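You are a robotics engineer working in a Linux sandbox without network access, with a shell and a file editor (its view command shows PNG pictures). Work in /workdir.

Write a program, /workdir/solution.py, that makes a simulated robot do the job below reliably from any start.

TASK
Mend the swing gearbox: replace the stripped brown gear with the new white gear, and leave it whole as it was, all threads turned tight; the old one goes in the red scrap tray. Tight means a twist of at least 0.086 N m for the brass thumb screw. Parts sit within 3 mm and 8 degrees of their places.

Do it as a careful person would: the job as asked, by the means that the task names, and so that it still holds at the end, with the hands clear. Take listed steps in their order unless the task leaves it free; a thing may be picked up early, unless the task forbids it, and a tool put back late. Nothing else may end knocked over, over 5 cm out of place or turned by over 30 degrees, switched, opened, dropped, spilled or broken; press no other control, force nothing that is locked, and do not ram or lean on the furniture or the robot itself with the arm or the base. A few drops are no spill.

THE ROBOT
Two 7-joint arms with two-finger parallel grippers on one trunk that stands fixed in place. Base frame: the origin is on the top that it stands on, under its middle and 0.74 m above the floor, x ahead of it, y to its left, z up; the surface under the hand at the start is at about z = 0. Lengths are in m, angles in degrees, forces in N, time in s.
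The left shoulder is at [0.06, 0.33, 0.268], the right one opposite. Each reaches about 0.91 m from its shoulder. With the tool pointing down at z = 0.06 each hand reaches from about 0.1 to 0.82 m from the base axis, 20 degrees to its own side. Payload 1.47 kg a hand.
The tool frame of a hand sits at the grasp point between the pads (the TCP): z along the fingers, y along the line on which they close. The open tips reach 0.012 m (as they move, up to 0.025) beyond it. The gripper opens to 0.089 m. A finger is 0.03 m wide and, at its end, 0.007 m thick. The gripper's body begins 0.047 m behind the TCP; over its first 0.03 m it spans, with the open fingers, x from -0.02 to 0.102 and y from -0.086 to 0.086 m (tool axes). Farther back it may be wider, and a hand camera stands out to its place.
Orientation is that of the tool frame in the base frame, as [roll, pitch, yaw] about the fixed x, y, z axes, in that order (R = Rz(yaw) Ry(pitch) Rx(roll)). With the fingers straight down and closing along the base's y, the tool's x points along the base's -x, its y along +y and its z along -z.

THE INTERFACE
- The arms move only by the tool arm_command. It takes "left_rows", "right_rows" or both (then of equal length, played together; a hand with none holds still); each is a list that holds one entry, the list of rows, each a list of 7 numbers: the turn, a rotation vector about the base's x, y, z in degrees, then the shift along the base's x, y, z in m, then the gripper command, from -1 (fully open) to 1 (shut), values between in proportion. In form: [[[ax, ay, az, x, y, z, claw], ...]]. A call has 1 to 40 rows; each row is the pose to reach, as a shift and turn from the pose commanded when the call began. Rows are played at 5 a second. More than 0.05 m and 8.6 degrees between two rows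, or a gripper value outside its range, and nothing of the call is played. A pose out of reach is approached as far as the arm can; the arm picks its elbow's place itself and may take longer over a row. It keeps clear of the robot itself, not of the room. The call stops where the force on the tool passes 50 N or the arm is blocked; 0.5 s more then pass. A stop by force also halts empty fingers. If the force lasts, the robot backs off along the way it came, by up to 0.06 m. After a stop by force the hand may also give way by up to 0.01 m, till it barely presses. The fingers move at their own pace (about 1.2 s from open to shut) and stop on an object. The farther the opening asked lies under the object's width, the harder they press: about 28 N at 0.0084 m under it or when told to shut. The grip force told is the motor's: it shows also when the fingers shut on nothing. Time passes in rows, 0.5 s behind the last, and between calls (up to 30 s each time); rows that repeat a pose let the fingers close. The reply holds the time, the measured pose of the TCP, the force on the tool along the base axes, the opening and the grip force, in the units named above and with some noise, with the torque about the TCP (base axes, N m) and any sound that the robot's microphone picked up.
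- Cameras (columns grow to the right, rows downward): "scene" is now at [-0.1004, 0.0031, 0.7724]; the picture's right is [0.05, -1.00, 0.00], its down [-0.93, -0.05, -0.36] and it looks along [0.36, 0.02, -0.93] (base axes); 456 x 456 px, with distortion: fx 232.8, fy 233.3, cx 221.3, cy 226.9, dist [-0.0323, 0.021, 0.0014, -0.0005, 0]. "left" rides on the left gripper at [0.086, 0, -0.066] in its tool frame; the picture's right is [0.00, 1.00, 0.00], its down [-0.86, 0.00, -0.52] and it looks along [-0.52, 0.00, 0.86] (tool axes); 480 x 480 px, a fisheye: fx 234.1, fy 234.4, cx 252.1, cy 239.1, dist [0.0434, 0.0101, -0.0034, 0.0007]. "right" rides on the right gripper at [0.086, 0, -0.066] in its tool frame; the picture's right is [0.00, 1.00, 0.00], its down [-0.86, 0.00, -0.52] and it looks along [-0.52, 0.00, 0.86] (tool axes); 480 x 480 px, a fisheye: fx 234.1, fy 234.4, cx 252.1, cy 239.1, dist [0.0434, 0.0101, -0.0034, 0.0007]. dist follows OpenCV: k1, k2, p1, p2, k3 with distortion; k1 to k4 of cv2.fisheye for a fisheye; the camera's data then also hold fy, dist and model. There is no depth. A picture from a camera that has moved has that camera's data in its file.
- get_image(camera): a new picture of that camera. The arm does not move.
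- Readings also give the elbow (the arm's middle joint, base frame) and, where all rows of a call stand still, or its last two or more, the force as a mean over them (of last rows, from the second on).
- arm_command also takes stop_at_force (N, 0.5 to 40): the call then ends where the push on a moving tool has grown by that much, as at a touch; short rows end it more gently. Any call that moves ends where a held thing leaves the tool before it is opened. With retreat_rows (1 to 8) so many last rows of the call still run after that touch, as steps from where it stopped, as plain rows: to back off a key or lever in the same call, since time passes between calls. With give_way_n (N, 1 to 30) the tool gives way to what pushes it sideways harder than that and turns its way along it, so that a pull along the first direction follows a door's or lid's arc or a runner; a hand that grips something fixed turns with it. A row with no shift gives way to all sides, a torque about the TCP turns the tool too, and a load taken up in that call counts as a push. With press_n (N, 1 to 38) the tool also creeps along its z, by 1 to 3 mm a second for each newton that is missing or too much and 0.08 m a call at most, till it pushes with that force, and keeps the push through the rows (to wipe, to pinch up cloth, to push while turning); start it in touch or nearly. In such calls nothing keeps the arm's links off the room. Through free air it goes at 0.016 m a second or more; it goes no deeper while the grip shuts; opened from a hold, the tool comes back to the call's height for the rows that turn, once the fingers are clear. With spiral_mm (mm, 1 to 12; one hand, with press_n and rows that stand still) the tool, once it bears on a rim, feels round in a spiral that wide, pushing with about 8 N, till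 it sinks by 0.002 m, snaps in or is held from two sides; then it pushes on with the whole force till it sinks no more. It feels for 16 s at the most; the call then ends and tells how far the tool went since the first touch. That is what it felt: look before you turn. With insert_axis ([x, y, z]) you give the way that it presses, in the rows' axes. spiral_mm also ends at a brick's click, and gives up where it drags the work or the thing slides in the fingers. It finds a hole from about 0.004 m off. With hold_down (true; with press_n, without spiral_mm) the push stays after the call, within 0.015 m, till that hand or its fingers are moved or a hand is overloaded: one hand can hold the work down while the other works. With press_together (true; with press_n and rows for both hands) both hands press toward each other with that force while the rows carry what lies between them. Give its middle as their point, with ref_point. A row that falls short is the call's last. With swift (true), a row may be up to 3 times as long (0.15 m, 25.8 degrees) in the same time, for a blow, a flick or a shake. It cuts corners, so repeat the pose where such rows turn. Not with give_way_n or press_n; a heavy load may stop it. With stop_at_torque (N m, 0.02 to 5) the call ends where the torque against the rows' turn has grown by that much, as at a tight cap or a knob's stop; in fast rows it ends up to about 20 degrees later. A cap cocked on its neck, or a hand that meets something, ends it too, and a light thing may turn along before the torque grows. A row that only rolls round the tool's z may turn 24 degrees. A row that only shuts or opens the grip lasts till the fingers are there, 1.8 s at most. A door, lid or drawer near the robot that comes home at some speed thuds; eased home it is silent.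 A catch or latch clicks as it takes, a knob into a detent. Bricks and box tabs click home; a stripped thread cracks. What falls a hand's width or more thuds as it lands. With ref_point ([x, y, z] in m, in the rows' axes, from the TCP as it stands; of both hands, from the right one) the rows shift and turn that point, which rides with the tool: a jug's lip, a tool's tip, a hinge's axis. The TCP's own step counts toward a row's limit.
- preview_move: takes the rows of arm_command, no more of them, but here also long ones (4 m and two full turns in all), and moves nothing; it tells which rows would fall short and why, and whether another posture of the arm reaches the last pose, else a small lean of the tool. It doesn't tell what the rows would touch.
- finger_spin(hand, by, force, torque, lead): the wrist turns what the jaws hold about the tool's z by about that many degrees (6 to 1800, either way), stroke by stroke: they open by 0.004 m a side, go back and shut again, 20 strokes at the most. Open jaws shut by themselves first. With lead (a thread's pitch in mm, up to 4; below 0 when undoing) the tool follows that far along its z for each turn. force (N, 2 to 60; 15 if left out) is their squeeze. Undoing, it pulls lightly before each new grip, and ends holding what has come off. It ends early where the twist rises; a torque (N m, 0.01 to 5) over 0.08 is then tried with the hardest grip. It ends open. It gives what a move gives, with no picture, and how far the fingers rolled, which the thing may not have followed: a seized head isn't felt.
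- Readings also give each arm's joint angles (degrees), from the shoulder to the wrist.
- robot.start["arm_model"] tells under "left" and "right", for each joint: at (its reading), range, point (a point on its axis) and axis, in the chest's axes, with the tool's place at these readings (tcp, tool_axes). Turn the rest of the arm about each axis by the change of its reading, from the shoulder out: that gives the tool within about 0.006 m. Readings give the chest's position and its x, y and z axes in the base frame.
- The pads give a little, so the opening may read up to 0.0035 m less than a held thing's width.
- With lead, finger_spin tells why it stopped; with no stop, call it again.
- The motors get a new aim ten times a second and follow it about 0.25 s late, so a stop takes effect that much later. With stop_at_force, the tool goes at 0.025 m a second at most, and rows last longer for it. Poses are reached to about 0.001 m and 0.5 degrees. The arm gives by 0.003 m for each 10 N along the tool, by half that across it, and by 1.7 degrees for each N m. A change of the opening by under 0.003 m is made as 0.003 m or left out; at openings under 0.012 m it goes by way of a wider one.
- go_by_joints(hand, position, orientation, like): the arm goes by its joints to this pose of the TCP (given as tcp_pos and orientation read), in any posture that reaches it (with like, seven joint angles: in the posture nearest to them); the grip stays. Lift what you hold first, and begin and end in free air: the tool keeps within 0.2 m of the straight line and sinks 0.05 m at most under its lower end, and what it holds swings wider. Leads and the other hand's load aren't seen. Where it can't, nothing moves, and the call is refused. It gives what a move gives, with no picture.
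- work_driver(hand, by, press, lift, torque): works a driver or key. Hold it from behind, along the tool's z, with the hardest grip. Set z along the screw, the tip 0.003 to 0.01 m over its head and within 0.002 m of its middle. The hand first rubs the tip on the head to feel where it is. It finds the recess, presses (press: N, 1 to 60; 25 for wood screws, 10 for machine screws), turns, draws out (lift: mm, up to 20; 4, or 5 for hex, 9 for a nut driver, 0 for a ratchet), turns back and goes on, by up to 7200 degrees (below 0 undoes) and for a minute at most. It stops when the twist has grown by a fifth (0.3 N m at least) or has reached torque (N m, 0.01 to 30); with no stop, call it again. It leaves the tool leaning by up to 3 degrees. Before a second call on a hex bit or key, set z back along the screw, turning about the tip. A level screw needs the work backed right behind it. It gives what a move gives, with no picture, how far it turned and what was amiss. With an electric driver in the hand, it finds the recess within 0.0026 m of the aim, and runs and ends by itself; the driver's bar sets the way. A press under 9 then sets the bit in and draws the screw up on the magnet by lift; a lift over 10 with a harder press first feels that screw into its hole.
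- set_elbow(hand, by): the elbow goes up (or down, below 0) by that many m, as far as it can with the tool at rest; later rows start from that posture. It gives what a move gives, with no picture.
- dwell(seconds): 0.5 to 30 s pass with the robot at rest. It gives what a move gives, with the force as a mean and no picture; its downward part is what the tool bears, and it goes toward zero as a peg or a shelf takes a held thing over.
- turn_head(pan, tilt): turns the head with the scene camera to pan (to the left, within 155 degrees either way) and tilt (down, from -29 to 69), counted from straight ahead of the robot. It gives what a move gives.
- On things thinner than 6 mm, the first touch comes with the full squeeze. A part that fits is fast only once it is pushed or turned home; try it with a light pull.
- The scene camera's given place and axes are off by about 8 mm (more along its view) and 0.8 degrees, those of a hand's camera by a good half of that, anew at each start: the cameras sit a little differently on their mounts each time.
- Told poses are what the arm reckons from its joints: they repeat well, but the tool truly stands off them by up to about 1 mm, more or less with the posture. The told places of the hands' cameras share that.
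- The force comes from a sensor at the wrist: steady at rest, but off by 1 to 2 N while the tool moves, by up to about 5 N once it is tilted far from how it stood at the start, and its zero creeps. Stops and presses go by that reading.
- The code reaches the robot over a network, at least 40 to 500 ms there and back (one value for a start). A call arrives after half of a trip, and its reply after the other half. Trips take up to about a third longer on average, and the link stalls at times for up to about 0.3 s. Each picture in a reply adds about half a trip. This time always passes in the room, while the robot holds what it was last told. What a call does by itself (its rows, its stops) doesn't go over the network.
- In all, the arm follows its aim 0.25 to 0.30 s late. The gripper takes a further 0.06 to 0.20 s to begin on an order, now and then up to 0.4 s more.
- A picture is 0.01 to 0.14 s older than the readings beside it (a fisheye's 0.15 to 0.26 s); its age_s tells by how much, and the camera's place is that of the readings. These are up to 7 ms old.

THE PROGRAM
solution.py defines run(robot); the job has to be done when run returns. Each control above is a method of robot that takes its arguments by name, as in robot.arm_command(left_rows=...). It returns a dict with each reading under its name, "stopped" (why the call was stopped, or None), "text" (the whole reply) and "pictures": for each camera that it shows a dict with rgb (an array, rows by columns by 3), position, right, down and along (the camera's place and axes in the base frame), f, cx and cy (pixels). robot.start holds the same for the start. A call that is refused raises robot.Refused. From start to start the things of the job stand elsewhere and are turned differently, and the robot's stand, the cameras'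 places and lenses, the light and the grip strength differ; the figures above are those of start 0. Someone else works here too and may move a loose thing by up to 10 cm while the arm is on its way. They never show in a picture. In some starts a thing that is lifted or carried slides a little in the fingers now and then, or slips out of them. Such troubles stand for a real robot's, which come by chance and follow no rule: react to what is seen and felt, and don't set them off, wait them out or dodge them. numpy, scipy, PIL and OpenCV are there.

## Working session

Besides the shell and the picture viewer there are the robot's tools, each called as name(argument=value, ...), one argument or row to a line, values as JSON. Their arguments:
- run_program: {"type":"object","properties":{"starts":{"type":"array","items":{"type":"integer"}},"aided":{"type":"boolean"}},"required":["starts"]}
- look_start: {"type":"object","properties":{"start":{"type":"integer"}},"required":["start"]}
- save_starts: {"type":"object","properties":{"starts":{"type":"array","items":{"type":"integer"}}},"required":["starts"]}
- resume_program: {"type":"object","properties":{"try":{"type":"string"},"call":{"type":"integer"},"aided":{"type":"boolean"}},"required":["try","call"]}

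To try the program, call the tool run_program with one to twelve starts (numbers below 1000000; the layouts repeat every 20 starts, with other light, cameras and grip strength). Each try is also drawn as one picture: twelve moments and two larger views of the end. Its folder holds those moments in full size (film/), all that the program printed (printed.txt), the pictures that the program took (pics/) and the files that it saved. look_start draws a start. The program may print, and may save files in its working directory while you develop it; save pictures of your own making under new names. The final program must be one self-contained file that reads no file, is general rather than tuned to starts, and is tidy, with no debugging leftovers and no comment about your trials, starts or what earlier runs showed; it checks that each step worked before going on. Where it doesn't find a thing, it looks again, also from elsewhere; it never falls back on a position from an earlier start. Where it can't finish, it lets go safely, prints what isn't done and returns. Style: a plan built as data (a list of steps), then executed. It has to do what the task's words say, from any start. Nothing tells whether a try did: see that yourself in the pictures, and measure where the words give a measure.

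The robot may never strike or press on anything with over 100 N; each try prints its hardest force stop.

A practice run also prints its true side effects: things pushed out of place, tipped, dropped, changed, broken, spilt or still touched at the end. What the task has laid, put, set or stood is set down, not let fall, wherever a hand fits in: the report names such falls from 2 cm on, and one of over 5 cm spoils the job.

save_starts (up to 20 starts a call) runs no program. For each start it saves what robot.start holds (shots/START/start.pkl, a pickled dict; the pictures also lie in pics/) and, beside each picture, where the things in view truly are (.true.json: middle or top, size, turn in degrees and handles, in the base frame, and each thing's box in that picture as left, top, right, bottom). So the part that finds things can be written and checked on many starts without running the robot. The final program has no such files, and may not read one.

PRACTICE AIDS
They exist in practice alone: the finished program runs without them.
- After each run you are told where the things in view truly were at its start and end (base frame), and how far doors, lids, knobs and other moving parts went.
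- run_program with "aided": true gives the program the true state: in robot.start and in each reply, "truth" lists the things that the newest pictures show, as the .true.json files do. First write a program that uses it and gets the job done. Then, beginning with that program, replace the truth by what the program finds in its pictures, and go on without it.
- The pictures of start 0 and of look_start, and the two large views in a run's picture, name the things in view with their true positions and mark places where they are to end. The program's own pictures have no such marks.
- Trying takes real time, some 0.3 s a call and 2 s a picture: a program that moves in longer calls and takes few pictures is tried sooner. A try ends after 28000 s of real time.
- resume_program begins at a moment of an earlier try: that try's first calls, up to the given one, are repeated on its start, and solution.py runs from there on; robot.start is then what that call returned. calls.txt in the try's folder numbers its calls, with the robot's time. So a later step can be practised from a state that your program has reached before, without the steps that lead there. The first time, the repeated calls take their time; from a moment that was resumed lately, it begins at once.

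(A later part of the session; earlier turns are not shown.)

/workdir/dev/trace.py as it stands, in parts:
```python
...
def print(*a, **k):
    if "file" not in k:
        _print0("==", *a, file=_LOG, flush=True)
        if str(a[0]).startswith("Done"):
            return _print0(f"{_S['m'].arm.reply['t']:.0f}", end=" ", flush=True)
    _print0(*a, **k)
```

```bash
cd /workdir; python3 dev/sum.py 018_start24 018_start25 018_start27 018_start28 018_start31 | cut -c1-220
```

```text
#### 018_start24
 s0 [21]   measure_gearbox (1.1s) (6, 0.81, [322.7, -170.3], -0.29, [4.4, 5.4, -4.4], 'ERR [-0.3, -0.3, 0.0] true yaw -90.0 tilt 0')
 s3 [153] == DROP far screw from [367.0, -424.0, 103.0] rel [44.0, -254.0, 103.0] -> [([368.0, -383.0, 24.0], 0), ([385.0, -393.0, 32.0], 180)]
 s3 [153] == The far screw: it slipped out of the fingers. Trying again.
 s3 [170]   find_fallen (4.0s) ('far screw', 3, 'merit 1.61 at [385.2, -392.9, 14.0] lean 0 az 0 ERR [0.2, 0.1, -18.0] true yaw 167.0 tilt 180')
 s3 [170]   choose_grip (29.5s) ('far screw', [385.2, -392.9, 41.8], [-90.3, 0.0], 0.018, 'block')
 s3 [175]   find far screw fallen merit 2.06 at [384.7, -392.9, 0.0] lean 0 heading 0.2 ERR [-0.3, 0.1, -18.0] true yaw 167.0 tilt 180
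 s3 [175]   choose_grip (27.1s) ('far screw', [384.7, -392.9, 41.8], [-90.3, 0.0], 0.018, 'block')
 s3 [179] == The far screw: the fingers came down on something. Trying again.
 s3 [184]   find far screw fallen merit 2.24 at [384.6, -393.2, 0.0] lean 0 heading 0.2 ERR [-0.4, -0.2, -18.0] true yaw 167.0 tilt 180
 s3 [194]   find_fallen (3.9s) ('far screw', 3, 'merit 1.63 at [385.2, -392.4, 16.6] lean 4 az -80 ERR [0.2, 0.6, -15.4] true yaw 167.0 tilt 180')
 s3 [194]   choose_grip (6.9s) ('far screw', [385.3, -393.0, 44.4], [-195.3, 0.0], 0.018, 'block')
 s3 [198]   find far screw fallen merit 2.09 at [384.7, -391.5, 2.7] lean 4 heading 0.1 ERR [-0.1, 0.4, -15.4] true yaw 167.0 tilt 180
 s3 [198]   choose_grip (6.8s) ('far screw', [385.0, -393.2, 44.4], [-195.3, 0.0], 0.018, 'block')
 s3 [207]   memorise (0.0s) ('far screw', [-1.0, -0.0, 42.0], 'seems', [0.0, 0.1], -0.2, 'ERR [-0.6, 0.2, -15.4] true yaw 169.0 tilt 179')
 s3 [215]   update (0.4s) ('far screw', [-1.0, -0.0, 40.8], 'lean', 0.4, 105.1, 'ERR [-0.1, 0.5, -14.3] true yaw -86.0 tilt 179')
 s3 [223]   sink (0.0s) (np.True_, [0.3, 0.2, -5.9])
 s3 [226]   find far screw block merit 1.95 at [366.8, -429.8, 10.0] lean 0 heading -88.7 ERR [-0.2, -0.8, -8.0] true yaw -85.0 tilt 180
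 s4 [244] == DROP cover from [240.0, -87.0, 132.0] rel [-82.0, 83.0, 132.0] -> [([227.0, -89.0, 25.0], 21)]
 s4 [244] == The cover: it slipped out of the fingers. Trying again.
 s4 [250]   find cover loose merit 1.28 at [229.7, -77.8, 0.0] lean 0 heading -2.5 ERR [2.1, -2.1, -16.5] true yaw -96.0 tilt 21
 s4 [264]   find_fallen (1.9s) ('cover', 3, 'merit 1.82 at [228.3, -76.3, 22.4] lean 20 az 130 ERR [-0.1, -0.1, 0.7] true yaw -96.0 tilt 21')
 s7  [362] t669.5 arm_command n2 {'press_n': 6, 'spiral_mm': 3, 'insert_axis': [0, 0, -1]} p[322.8, -170.1, 101.4] o[179.9, -0.7, 87.8] F[-0.7, 0.0, 7.5] Tz0.03 w0.023
 s8 [383]   find far screw block merit 2.17 at [366.4, -425.9, 10.0] lean 0 heading -88.7 ERR [-0.6, 3.1, -8.0] true yaw -85.0 tilt 180
 s8 [388]   memorise (0.0s) ('far screw', [0.1, 0.0, 41.9], 'seems', [1.4, 0.1], -88.6, 'ERR [-0.1, 2.8, -8.2] true yaw -85.0 tilt 180')
 s8 [392]   update (0.4s) ('far screw', [0.1, 0.0, 41.9], 'lean', 0.1, -88.5, 'ERR [-0.1, 2.7, -8.6] true yaw -84.0 tilt 179')
 s8 [396]   sink (0.0s) (np.True_, [0.2, 0.0, -5.0])
 s8 [399]   find far screw seat merit 2.01 at [362.6, -170.4, 67.0] lean 0 heading -0.3 ERR [-0.4, 3.6, -8.0] true yaw -84.0 tilt 180
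 s9 [413] == Stopped: the fingers didn't close on it.
 s9 [413] == Not done: start the far screw's thread; put the near screw in; start the near screw's thread; tighten the near screw; tighten the far screw; put the knob on; press the knob home; check the work.
 steps done 9
#### 018_start25
 s0 [21]   measure_gearbox (1.2s) (6, 0.79, [323.4, -20.4], 0.13, [1.3, 2.1, -1.0], 'ERR [0.4, -0.4, 0.0] true yaw -90.0 tilt 0')
 s2 [97] == DROP near screw from [289.0, -40.0, 103.0] rel [-35.0, -20.0, 103.0] -> [([89.0, -44.0, 7.0], 67), ([363.0, -20.0, 81.0], 0)]
 s2 [97] == The near screw: it slipped out of the fingers. Trying again.
 s2 [104]   find near screw loose merit 1.57 at [75.4, -46.9, 1.6] lean 67 heading 2.5 ERR [-0.8, -2.3, 0.1] true yaw -95.0 tilt 67
 s2 [108]   find near screw None
 s2 [108]   find near screw None
 s2 [113]   find near screw loose merit 1.40 at [78.9, -47.6, 1.6] lean 67 heading 4.4 ERR [2.7, -2.6, 0.1] true yaw -95.0 tilt 67
 s2 [116]   find near screw loose merit 1.20 at [96.8, -45.9, 28.0] lean 180 heading 180.0 ERR [7.8, -1.9, 7.0] true yaw -95.0 tilt 67 MOVED from [78.9, -47.6, 1.6]
 s2 [119]   find near screw loose merit 1.37 at [75.6, -45.4, 1.6] lean 67 heading 0.2 ERR [-0.6, -1.3, 0.1] true yaw -95.0 tilt 67 MOVED from [96.8, -45.9, 28.0]
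 s2 [123]   find near screw loose merit 1.20 at [110.0, -37.9, 0.0] lean 0 heading 0.0 ERR [21.0, 6.1, 7.0] true yaw -95.0 tilt 67 MOVED from [75.6, -45.4, 1.6]
 s2 [127]   find near screw loose merit 1.32 at [82.0, -31.7, 8.7] lean 90 heading -50.3 ERR [1.9, 1.6, 1.7] true yaw -95.0 tilt 67 MOVED from [110.0, -37.9, 0.0]
 s2 [130]   find near screw None
 s2 [130]   find near screw None
 s2 [133]   find near screw None
 s2 [133]   find near screw None
 s2 [138]   find near screw None
 s2 [138]   find screw block None
 s2 [141]   find near screw None
 s2 [141]   find screw block None
 s2 [145]   find near screw None
 s2 [145]   find screw block loose merit 1.47 at [368.1, -265.8, 0.0] lean 0 heading 90.1 ERR [0.1, -10.8, 0.0] true yaw -90.0 tilt 0 MOVED from [368.0, -254.3, 0.0]
 s2 [145]   find near screw None
 s2 [148]   find near screw None
 s2 [148]   find screw block None
 s2 [151]   find near screw None
 s2 [151]   find screw block None
 s2 [154]   find near screw None
 s2 [154]   find screw block None
 s2 [154] == Stopped: the near screw is nowhere to be seen.
 s2 [154] == Not done: take the near screw out; take the far screw out; lift the cover off; put the brown gear in the scrap tray; fit the white gear; put the cover on; put the far screw in; start the far screw's thread; 
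 steps done 2
#### 018_start27
 s0 [21]   measure_gearbox (1.2s) (6, 0.75, [273.8, -69.8], -0.21, [-1.2, -3.3, -0.9], 'ERR [0.8, 0.2, 0.0] true yaw -90.0 tilt 0')
 s2 [101] == DROP near screw from [241.0, -89.0, 103.0] rel [-33.0, -19.0, 103.0] -> [([143.0, -118.0, 9.0], 90), ([313.0, -70.0, 81.0], 0)]
 s2 [101] == The near screw: it slipped out of the fingers. Trying again.
 s2 [119]   find_fallen (3.8s) ('near screw', 3, 'merit 1.66 at [144.1, -117.9, 8.7] lean 90 az -166 ERR [1.1, 0.1, -0.3] true yaw 104.0 tilt 90')
 s2 [156]   find_fallen (3.9s) ('near screw', 3, 'merit 1.77 at [169.3, 53.2, 8.7] lean 90 az 135 ERR [1.3, 0.2, -0.3] true yaw 44.0 tilt 90')
 s2 [195]   find_fallen (4.2s) ('near screw', 3, 'merit 1.58 at [168.6, 52.8, 8.7] lean 90 az 138 ERR [0.6, 0.8, -0.3] true yaw 45.0 tilt 90')
 s2 [231]   find_fallen (4.1s) ('near screw', 3, 'merit 1.65 at [168.6, 53.2, 8.7] lean 90 az 134 ERR [0.6, 0.2, -0.3] true yaw 45.0 tilt 90')
 s2 [267]   find_fallen (4.0s) ('near screw', 3, 'merit 1.68 at [170.6, 55.0, 8.7] lean 90 az 132 ERR [0.6, 0.0, -0.3] true yaw 43.0 tilt 90')
 s2 [303]   find_fallen (3.8s) ('near screw', 3, 'merit 1.66 at [171.5, 49.6, 7.1] lean 67 az 136 ERR [0.5, -0.4, 0.1] true yaw 58.0 tilt 68')
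 s2 [307] == The near screw: the arm fell short. Trying again.
 s2 [326]   find_fallen (4.1s) ('near screw', 3, 'merit 1.64 at [171.4, 49.9, 7.1] lean 67 az 131 ERR [0.4, -0.1, 0.1] true yaw 58.0 tilt 68')
 s2 [354] == Stopped: the screw block is nowhere to be seen.
 s2 [354] == Not done: take the near screw out; take the far screw out; lift the cover off; put the brown gear in the scrap tray; fit the white gear; put the cover on; put the far screw in; start the far screw's thread; 
 steps done 2
#### 018_start28
 s0 [21]   measure_gearbox (1.1s) (6, 0.81, [272.8, -69.8], 0.0, [-0.7, 0.2, 0.1], 'ERR [-0.2, 0.2, 0.0] true yaw -90.0 tilt 0')
 s3 [154] == DROP far screw from [312.0, -109.0, 103.0] rel [39.0, -39.0, 103.0] -> [([318.0, -328.0, 24.0], 0), ([326.0, -105.0, 30.0], 67)]
 s3 [154] == The far screw: it slipped out of the fingers. Trying again.
 s3 [172]   find_fallen (3.5s) ('far screw', 3, 'merit 1.57 at [326.7, -105.8, 29.6] lean 65 az 27 ERR [0.7, -0.8, -0.4] true yaw 168.0 tilt 67')
 s3 [172] == The far screw: the hand can't get at it. Trying again.
 s3 [188]   find_fallen (3.9s) ('far screw', 3, 'merit 1.61 at [326.3, -105.1, 30.2] lean 69 az 24 ERR [0.3, -0.1, 0.2] true yaw 168.0 tilt 67')
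 s3 [188] == The far screw: the hand can't get at it. Trying again.
 s3 [204]   find_fallen (3.8s) ('far screw', 3, 'merit 1.58 at [326.7, -105.1, 30.1] lean 65 az 24 ERR [0.7, -0.1, 0.1] true yaw 168.0 tilt 67')
 s3 [204] == The far screw: the hand can't get at it. Trying again.
 s3 [220]   find_fallen (3.9s) ('far screw', 3, 'merit 1.59 at [326.3, -105.1, 30.2] lean 67 az 24 ERR [0.3, -0.1, 0.2] true yaw 168.0 tilt 67')
 s3 [220] == The far screw: the hand can't get at it. Trying again.
 s3 [236]   find_fallen (3.7s) ('far screw', 3, 'merit 1.62 at [326.5, -105.2, 30.3] lean 66 az 24 ERR [0.5, -0.2, 0.3] true yaw 168.0 tilt 67')
 s3 [236] == The far screw: the hand can't get at it. Trying again.
 s3 [252]   find_fallen (3.7s) ('far screw', 3, 'merit 1.57 at [326.6, -105.3, 30.2] lean 67 az 25 ERR [0.6, -0.3, 0.2] true yaw 168.0 tilt 67')
 s3 [252] == The far screw: the hand can't get at it. Trying again.
 s3 [268]   find_fallen (3.7s) ('far screw', 3, 'merit 1.56 at [326.3, -105.1, 30.6] lean 68 az 25 ERR [0.3, -0.1, 0.6] true yaw 168.0 tilt 67')
 s3 [268] == The far screw: the hand can't get at it. Trying again.
 s3 [284]   find_fallen (2.7s) ('far screw', 3, 'merit 1.63 at [326.1, -105.5, 30.5] lean 69 az 25 ERR [0.1, -0.5, 0.5] true yaw 168.0 tilt 67')
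 s3 [284] == Stopped: the far screw didn't get there in 8 tries.
 s3 [284] == Not done: take the far screw out; lift the cover off; put the brown gear in the scrap tray; fit the white gear; put the cover on; put the far screw in; start the far screw's thread; put the near screw in; st
 steps done 3
#### 018_start31
 s0 [21]   measure_gearbox (1.2s) (6, 0.78, [322.5, -20.0], 0.21, [2.4, -0.8, -5.6], 'ERR [-0.5, 0.0, 0.0] true yaw -90.0 tilt 0')
 s3  [154] t296.2 arm_command n2  p[364.7, -120.4, 145.0] o[179.8, -0.2, 161.5] F[0.3, -0.4, 0.9] Tz0.0 w0.0296 heard: thud
 s3 [155] == DROP far screw from [364.0, -121.0, 103.0] rel [42.0, -101.0, 103.0] -> [([368.0, -277.0, 24.0], 0), ([366.0, -120.0, 14.0], 0)]
 s3 [155] == The far screw: it slipped out of the fingers. Trying again.
 s3 [174]   find_fallen (3.9s) ('far screw', 3, 'merit 1.81 at [366.1, -120.3, 13.0] lean 2 az -154 ERR [0.1, -0.3, -1.0] true yaw 176.0 tilt 0')
 s4 [216] == DROP cover from [253.0, 14.0, 132.0] rel [-70.0, 34.0, 132.0] -> [([189.0, 11.0, 8.0], 160)]
 s4 [216] == The cover: it slipped out of the fingers. Trying again.
 s4 [223]   find cover loose merit 1.27 at [185.4, -1.8, 0.0] lean 0 heading 169.4 ERR [-1.2, 0.3, 0.5] true yaw 79.0 tilt 160
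 s4 [234]   find_fallen (2.0s) ('cover', 3, 'merit 1.45 at [187.0, 3.3, 24.7] lean 20 az 80 ERR [0.3, 4.6, 12.1] true yaw 79.0 tilt 160')
 s4 [238]   find cover fallen merit 2.15 at [186.9, 0.1, 16.7] lean 20 heading 169.8 ERR [0.6, 4.3, 12.1] true yaw 79.0 tilt 160
 s4 [247] == The cover: the fingers didn't close on it. Trying again.
 s4 [252]   find cover fallen merit 2.23 at [186.0, -0.7, 16.7] lean 20 heading 169.8 ERR [-0.3, 3.5, 12.1] true yaw 79.0 tilt 160
 s4 [263]   find_fallen (1.6s) ('cover', 3, 'merit 1.60 at [187.6, 3.2, 24.7] lean 20 az 80 ERR [0.9, 4.4, 12.1] true yaw 79.0 tilt 160')
 s4 [267]   find cover fallen merit 2.13 at [186.8, -0.0, 16.7] lean 20 heading 169.5 ERR [0.6, 4.1, 12.1] true yaw 79.0 tilt 160
 s4 [272] == The cover: the fingers didn't close on it. Trying again.
 s4 [277]   find cover fallen merit 2.23 at [185.7, -0.2, 16.7] lean 20 heading 169.5 ERR [-0.5, 3.9, 12.1] true yaw 79.0 tilt 160
 s4 [288]   find_fallen (1.9s) ('cover', 3, 'merit 1.65 at [187.7, 3.1, 24.7] lean 20 az 80 ERR [1.0, 4.4, 12.1] true yaw 79.0 tilt 160')
 s4 [292]   find cover fallen merit 2.13 at [187.3, 0.3, 16.7] lean 20 heading 169.4 ERR [1.1, 4.5, 12.1] true yaw 79.0 tilt 160
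 s4 [297] == The cover: the fingers didn't close on it. Trying again.
 s4 [302]   find cover fallen merit 2.23 at [187.1, 0.2, 16.7] lean 20 heading 169.4 ERR [0.9, 4.3, 12.1] true yaw 79.0 tilt 160
 s4 [313]   find_fallen (2.0s) ('cover', 3, 'merit 1.55 at [187.3, 2.2, 24.7] lean 20 az 80 ERR [0.6, 3.5, 12.1] true yaw 79.0 tilt 160')
 s4 [317]   find cover fallen merit 2.10 at [186.9, 0.0, 16.7] lean 20 heading 169.4 ERR [0.7, 4.2, 12.1] true yaw 79.0 tilt 160
 s4 [323] == The cover: the fingers didn't close on it. Trying again.
 s4 [328]   find cover fallen merit 2.24 at [186.0, 0.5, 16.7] lean 20 heading 169.4 ERR [-0.2, 4.7, 12.1] true yaw 79.0 tilt 160
 s4 [339]   find_fallen (2.0s) ('cover', 3, 'merit 1.60 at [187.4, 3.1, 24.7] lean 20 az 80 ERR [0.7, 4.3, 12.1] true yaw 79.0 tilt 160')
 s4 [343]   find cover fallen merit 2.11 at [186.2, 0.0, 16.7] lean 20 heading 169.5 ERR [-0.0, 4.2, 12.1] true yaw 79.0 tilt 160
 s4 [351] == The cover: the fingers didn't close on it. Trying again.
 s4 [356]   find cover fallen merit 2.23 at [186.1, -0.7, 16.7] lean 20 heading 169.5 ERR [-0.1, 3.5, 12.1] true yaw 79.0 tilt 160
 s4 [367]   find_fallen (1.4s) ('cover', 3, 'merit 1.51 at [187.5, 2.7, 24.7] lean 20 az 80 ERR [0.8, 3.9, 12.1] true yaw 79.0 tilt 160')
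 s4 [371]   find cover fallen merit 2.09 at [187.6, 0.0, 16.7] lean 20 heading 169.4 ERR [1.4, 4.2, 12.1] true yaw 79.0 tilt 160
 s4 [376] == The cover: the fingers didn't close on it. Trying again.
 s4 [381]   find cover fallen merit 2.23 at [186.6, -0.2, 16.7] lean 20 heading 169.4 ERR [0.5, 3.9, 12.1] true yaw 79.0 tilt 160
 s4 [392]   find_fallen (1.9s) ('cover', 3, 'merit 1.66 at [187.4, 3.2, 24.7] lean 20 az 80 ERR [0.7, 4.5, 12.1] true yaw 79.0 tilt 160')
 s4 [396]   find cover fallen merit 2.12 at [186.6, 0.5, 16.7] lean 20 heading 169.5 ERR [0.4, 4.7, 12.1] true yaw 79.0 tilt 160
 s4 [401] == The cover: the fingers didn't close on it. Trying again.
 s4 [406]   find cover fallen merit 2.24 at [186.8, -0.5, 16.7] lean 20 heading 169.5 ERR [0.6, 3.7, 12.1] true yaw 79.0 tilt 160
 s4 [417]   find_fallen (2.0s) ('cover', 3, 'merit 1.68 at [187.1, 3.1, 24.7] lean 20 az 80 ERR [0.4, 4.4, 12.1] true yaw 79.0 tilt 160')
 s4 [417] == Stopped: the cover didn't get there in 8 tries.
 s4 [417] == Not done: lift the cover off; put the brown gear in the scrap tray; fit the white gear; put the cover on; put the far screw in; start the far screw's thread; put the near screw in; start the near screw's thr
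 steps done 4
```

```bash
cd /workdir; for f in runs/01[2-8]*/trace.txt; do python3 - "$f" <<'E'
import sys,re
f=sys.argv[1]; L=open(f).read().split('\n')
step=0
for i,l in enumerate(L):
    if l.startswith('== Done'): step+=1
    if 'slipped out' in l and not any('DROP' in x for x in L[max(0,i-3):i]):
        print('####',f,step); print('\n'.join(x[:190] for x in L[i-5:i+1]))
        for x in L[i:i+60]:
            if 'find_fallen' in x: print(x[:190]); break
E
done
```

```text
#### runs/014_start10/trace.txt 8
   [320] t542.5 arm_command n2  p[367.4, -334.1, 52.0] o[179.9, 0.1, 90.0] F[-0.5, 0.5, 0.2] Tz0.0 w0.0177 
   [321] look
  memorise (0.0s) ('far screw', [0.3, 0.0, 42.0], 'seems', [-0.3, -0.0], 90.1, 'ERR [0.2, -0.1, 0.4] true yaw -147.0 tilt 0')
  choose_place (0.1s) ('seat', ([362.8, -120.4, 113.5], [-90.3, 0.0]))
   [323] t545.6 arm_command n11  p[368.6, -334.2, 130.7] o[-179.9, 0.1, 89.5] F[-0.4, 0.3, -0.4] Tz-0.02 w0.0 stopped in row 11 (right hand): the held thing left the tool; the commanded pose
== The far screw: it slipped out of the fingers. Trying again.
#### runs/016_start10/trace.txt 2
   [85] t182.8 arm_command n5 {'stop_at_force': 5} p[282.4, -118.5, 117.7] o[179.8, -0.1, -165.2] F[-0.5, 0.3, -0.7] Tz-0.02 w0.0179 
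   [86] look
  memorise (0.0s) ('near screw', [-0.3, 0.0, 41.7], 'seems', [0.2, 0.1], 104.8, 'ERR [-0.4, -0.4, 0.3] true yaw -149.0 tilt 0')
   [88] t184.7 arm_command n4  p[282.1, -119.5, 145.0] o[179.8, -0.1, -165.3] F[-0.4, 0.0, -0.4] Tz-0.01 w0.0179 
   [89] t186.5 arm_command n14  p[320.6, -246.1, 144.9] o[179.8, -0.4, 148.0] F[-0.6, 0.5, -0.2] Tz-0.01 w0.0 heard: thud; stopped in row 7 (right hand): the held thing left the tool; the co
== The near screw: it slipped out of the fingers. Trying again.
  find_fallen (4.8s) ('near screw', 3, 'merit 1.71 at [353.1, -293.6, 7.1] lean 67 az 114 ERR [0.1, 0.4, 0.1] true yaw -163.0 tilt 67')
#### runs/016_start10/trace.txt 7
   [313] t527.6 arm_command n2  p[167.4, 38.0, 29.4] o[179.7, 0.0, 89.9] F[-0.6, 0.1, -0.2] Tz0.0 w0.0231 
   [314] look
  memorise (0.0s) ('cover', [0.0, 0.0, 29.4], 'seems', [0.3, -0.1], 0.2, 'ERR [0.1, -0.8, -0.3] true yaw -90.0 tilt 0')
  choose_place (0.1s) ('seat', ([322.6, -119.7, 101.4], [-90.4, 0.0]))
   [316] t531.9 arm_command n17  p[166.8, 38.1, 162.1] o[179.9, -0.1, 90.1] F[-0.6, 0.2, -0.1] Tz-0.02 w0.0 stopped in row 17 (right hand): the held thing left the tool; the commanded pose i
== The cover: it slipped out of the fingers. Trying again.
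  find_fallen (2.4s) ('cover', 3, 'merit 1.88 at [168.0, 54.9, 8.5] lean 0 az 23 ERR [-0.8, -0.4, -0.5] true yaw -67.0 tilt 0')
#### runs/017_start15/trace.txt 10
   [332] t558.3 arm_command n2  p[368.1, -232.2, 51.9] o[179.9, 0.0, 90.5] F[0.1, -0.4, 0.8] Tz0.0 w0.0176 
   [333] look
  memorise (0.0s) ('near screw', [-1.0, 0.0, 41.9], 'seems', [-0.6, -0.6], -89.4, 'ERR [1.2, -0.3, -0.2] true yaw 102.0 tilt 0')
  choose_place (0.1s) ('seat', ([283.1, -19.4, 113.4], [-89.8, 0.0]))
   [335] t560.7 arm_command n12  p[368.4, -232.5, 103.2] o[-179.7, -0.1, 90.5] F[0.0, -0.8, 0.5] Tz0.0 w0.0 stopped in row 7 (right hand): the held thing left the tool; the commanded pose is
== The near screw: it slipped out of the fingers. Trying again.
  find_fallen (4.5s) ('near screw', 3, 'merit 1.70 at [363.1, -234.5, 25.3] lean 25 az -167 ERR [0.1, -0.5, -0.7] true yaw 103.0 tilt 28')
#### runs/017_start5/trace.txt 2
  memorise (0.0s) ('near screw', [-0.2, 0.0, 41.9], 'seems', [0.3, 0.2], 110.4, 'ERR [-0.7, 0.6, 0.5] true yaw -150.0 tilt 0')
   [90] t211.6 arm_command n5 {'stop_at_force': 5} p[281.8, -19.0, 117.2] o[179.9, 0.1, -159.7] F[0.0, -0.1, 0.1] Tz0.01 w0.0175 
== FALSIFIED put screw block [-33.0, -18.0]
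   [92] t213.8 arm_command n4  p[281.6, -19.7, 145.3] o[179.9, 0.1, -159.8] F[0.2, -0.2, 0.1] Tz0.01 w0.0175 
   [93] t216.8 arm_command n15  p[320.9, -241.3, 144.7] o[179.9, -0.1, 119.3] F[0.2, -0.2, 0.5] Tz0.0 w0.0 heard: thud; stopped in row 12 (right hand): the held thing left the tool; the comm
== The near screw: it slipped out of the fingers. Trying again.
  find_fallen (4.5s) ('near screw', 3, 'merit 1.69 at [310.3, -215.6, 7.1] lean 67 az -102 ERR [-0.7, 0.4, 0.1] true yaw 158.0 tilt 67')
#### runs/017_start9/trace.txt 2
  memorise (0.0s) ('near screw', [-0.5, 0.0, 41.7], 'seems', [-0.6, 0.2], 104.9, 'ERR [0.0, -0.7, -0.3] true yaw -143.0 tilt 0')
   [87] t209.5 arm_command n5 {'stop_at_force': 5} p[282.4, -118.2, 117.4] o[179.7, 0.2, -165.3] F[-0.3, 0.1, -0.6] Tz-0.01 w0.018 
== FALSIFIED put screw block [16.0, 72.0]
   [89] t212.3 arm_command n6  p[282.8, -118.6, 160.3] o[179.9, -0.3, -165.4] F[-0.1, -0.1, -0.6] Tz-0.01 w0.018 
   [90] t215.5 arm_command n14  p[367.1, -298.5, 159.9] o[179.6, -0.1, 106.5] F[-0.1, 0.3, -0.4] Tz-0.01 w0.0 heard: thud; stopped in row 12 (right hand): the held thing left the tool; the c
== The near screw: it slipped out of the fingers. Trying again.
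  find_fallen (4.5s) ('near screw', 3, 'merit 1.65 at [349.3, -226.5, 7.9] lean 71 az 81 ERR [0.3, 0.5, 0.9] true yaw 119.0 tilt 67')
```

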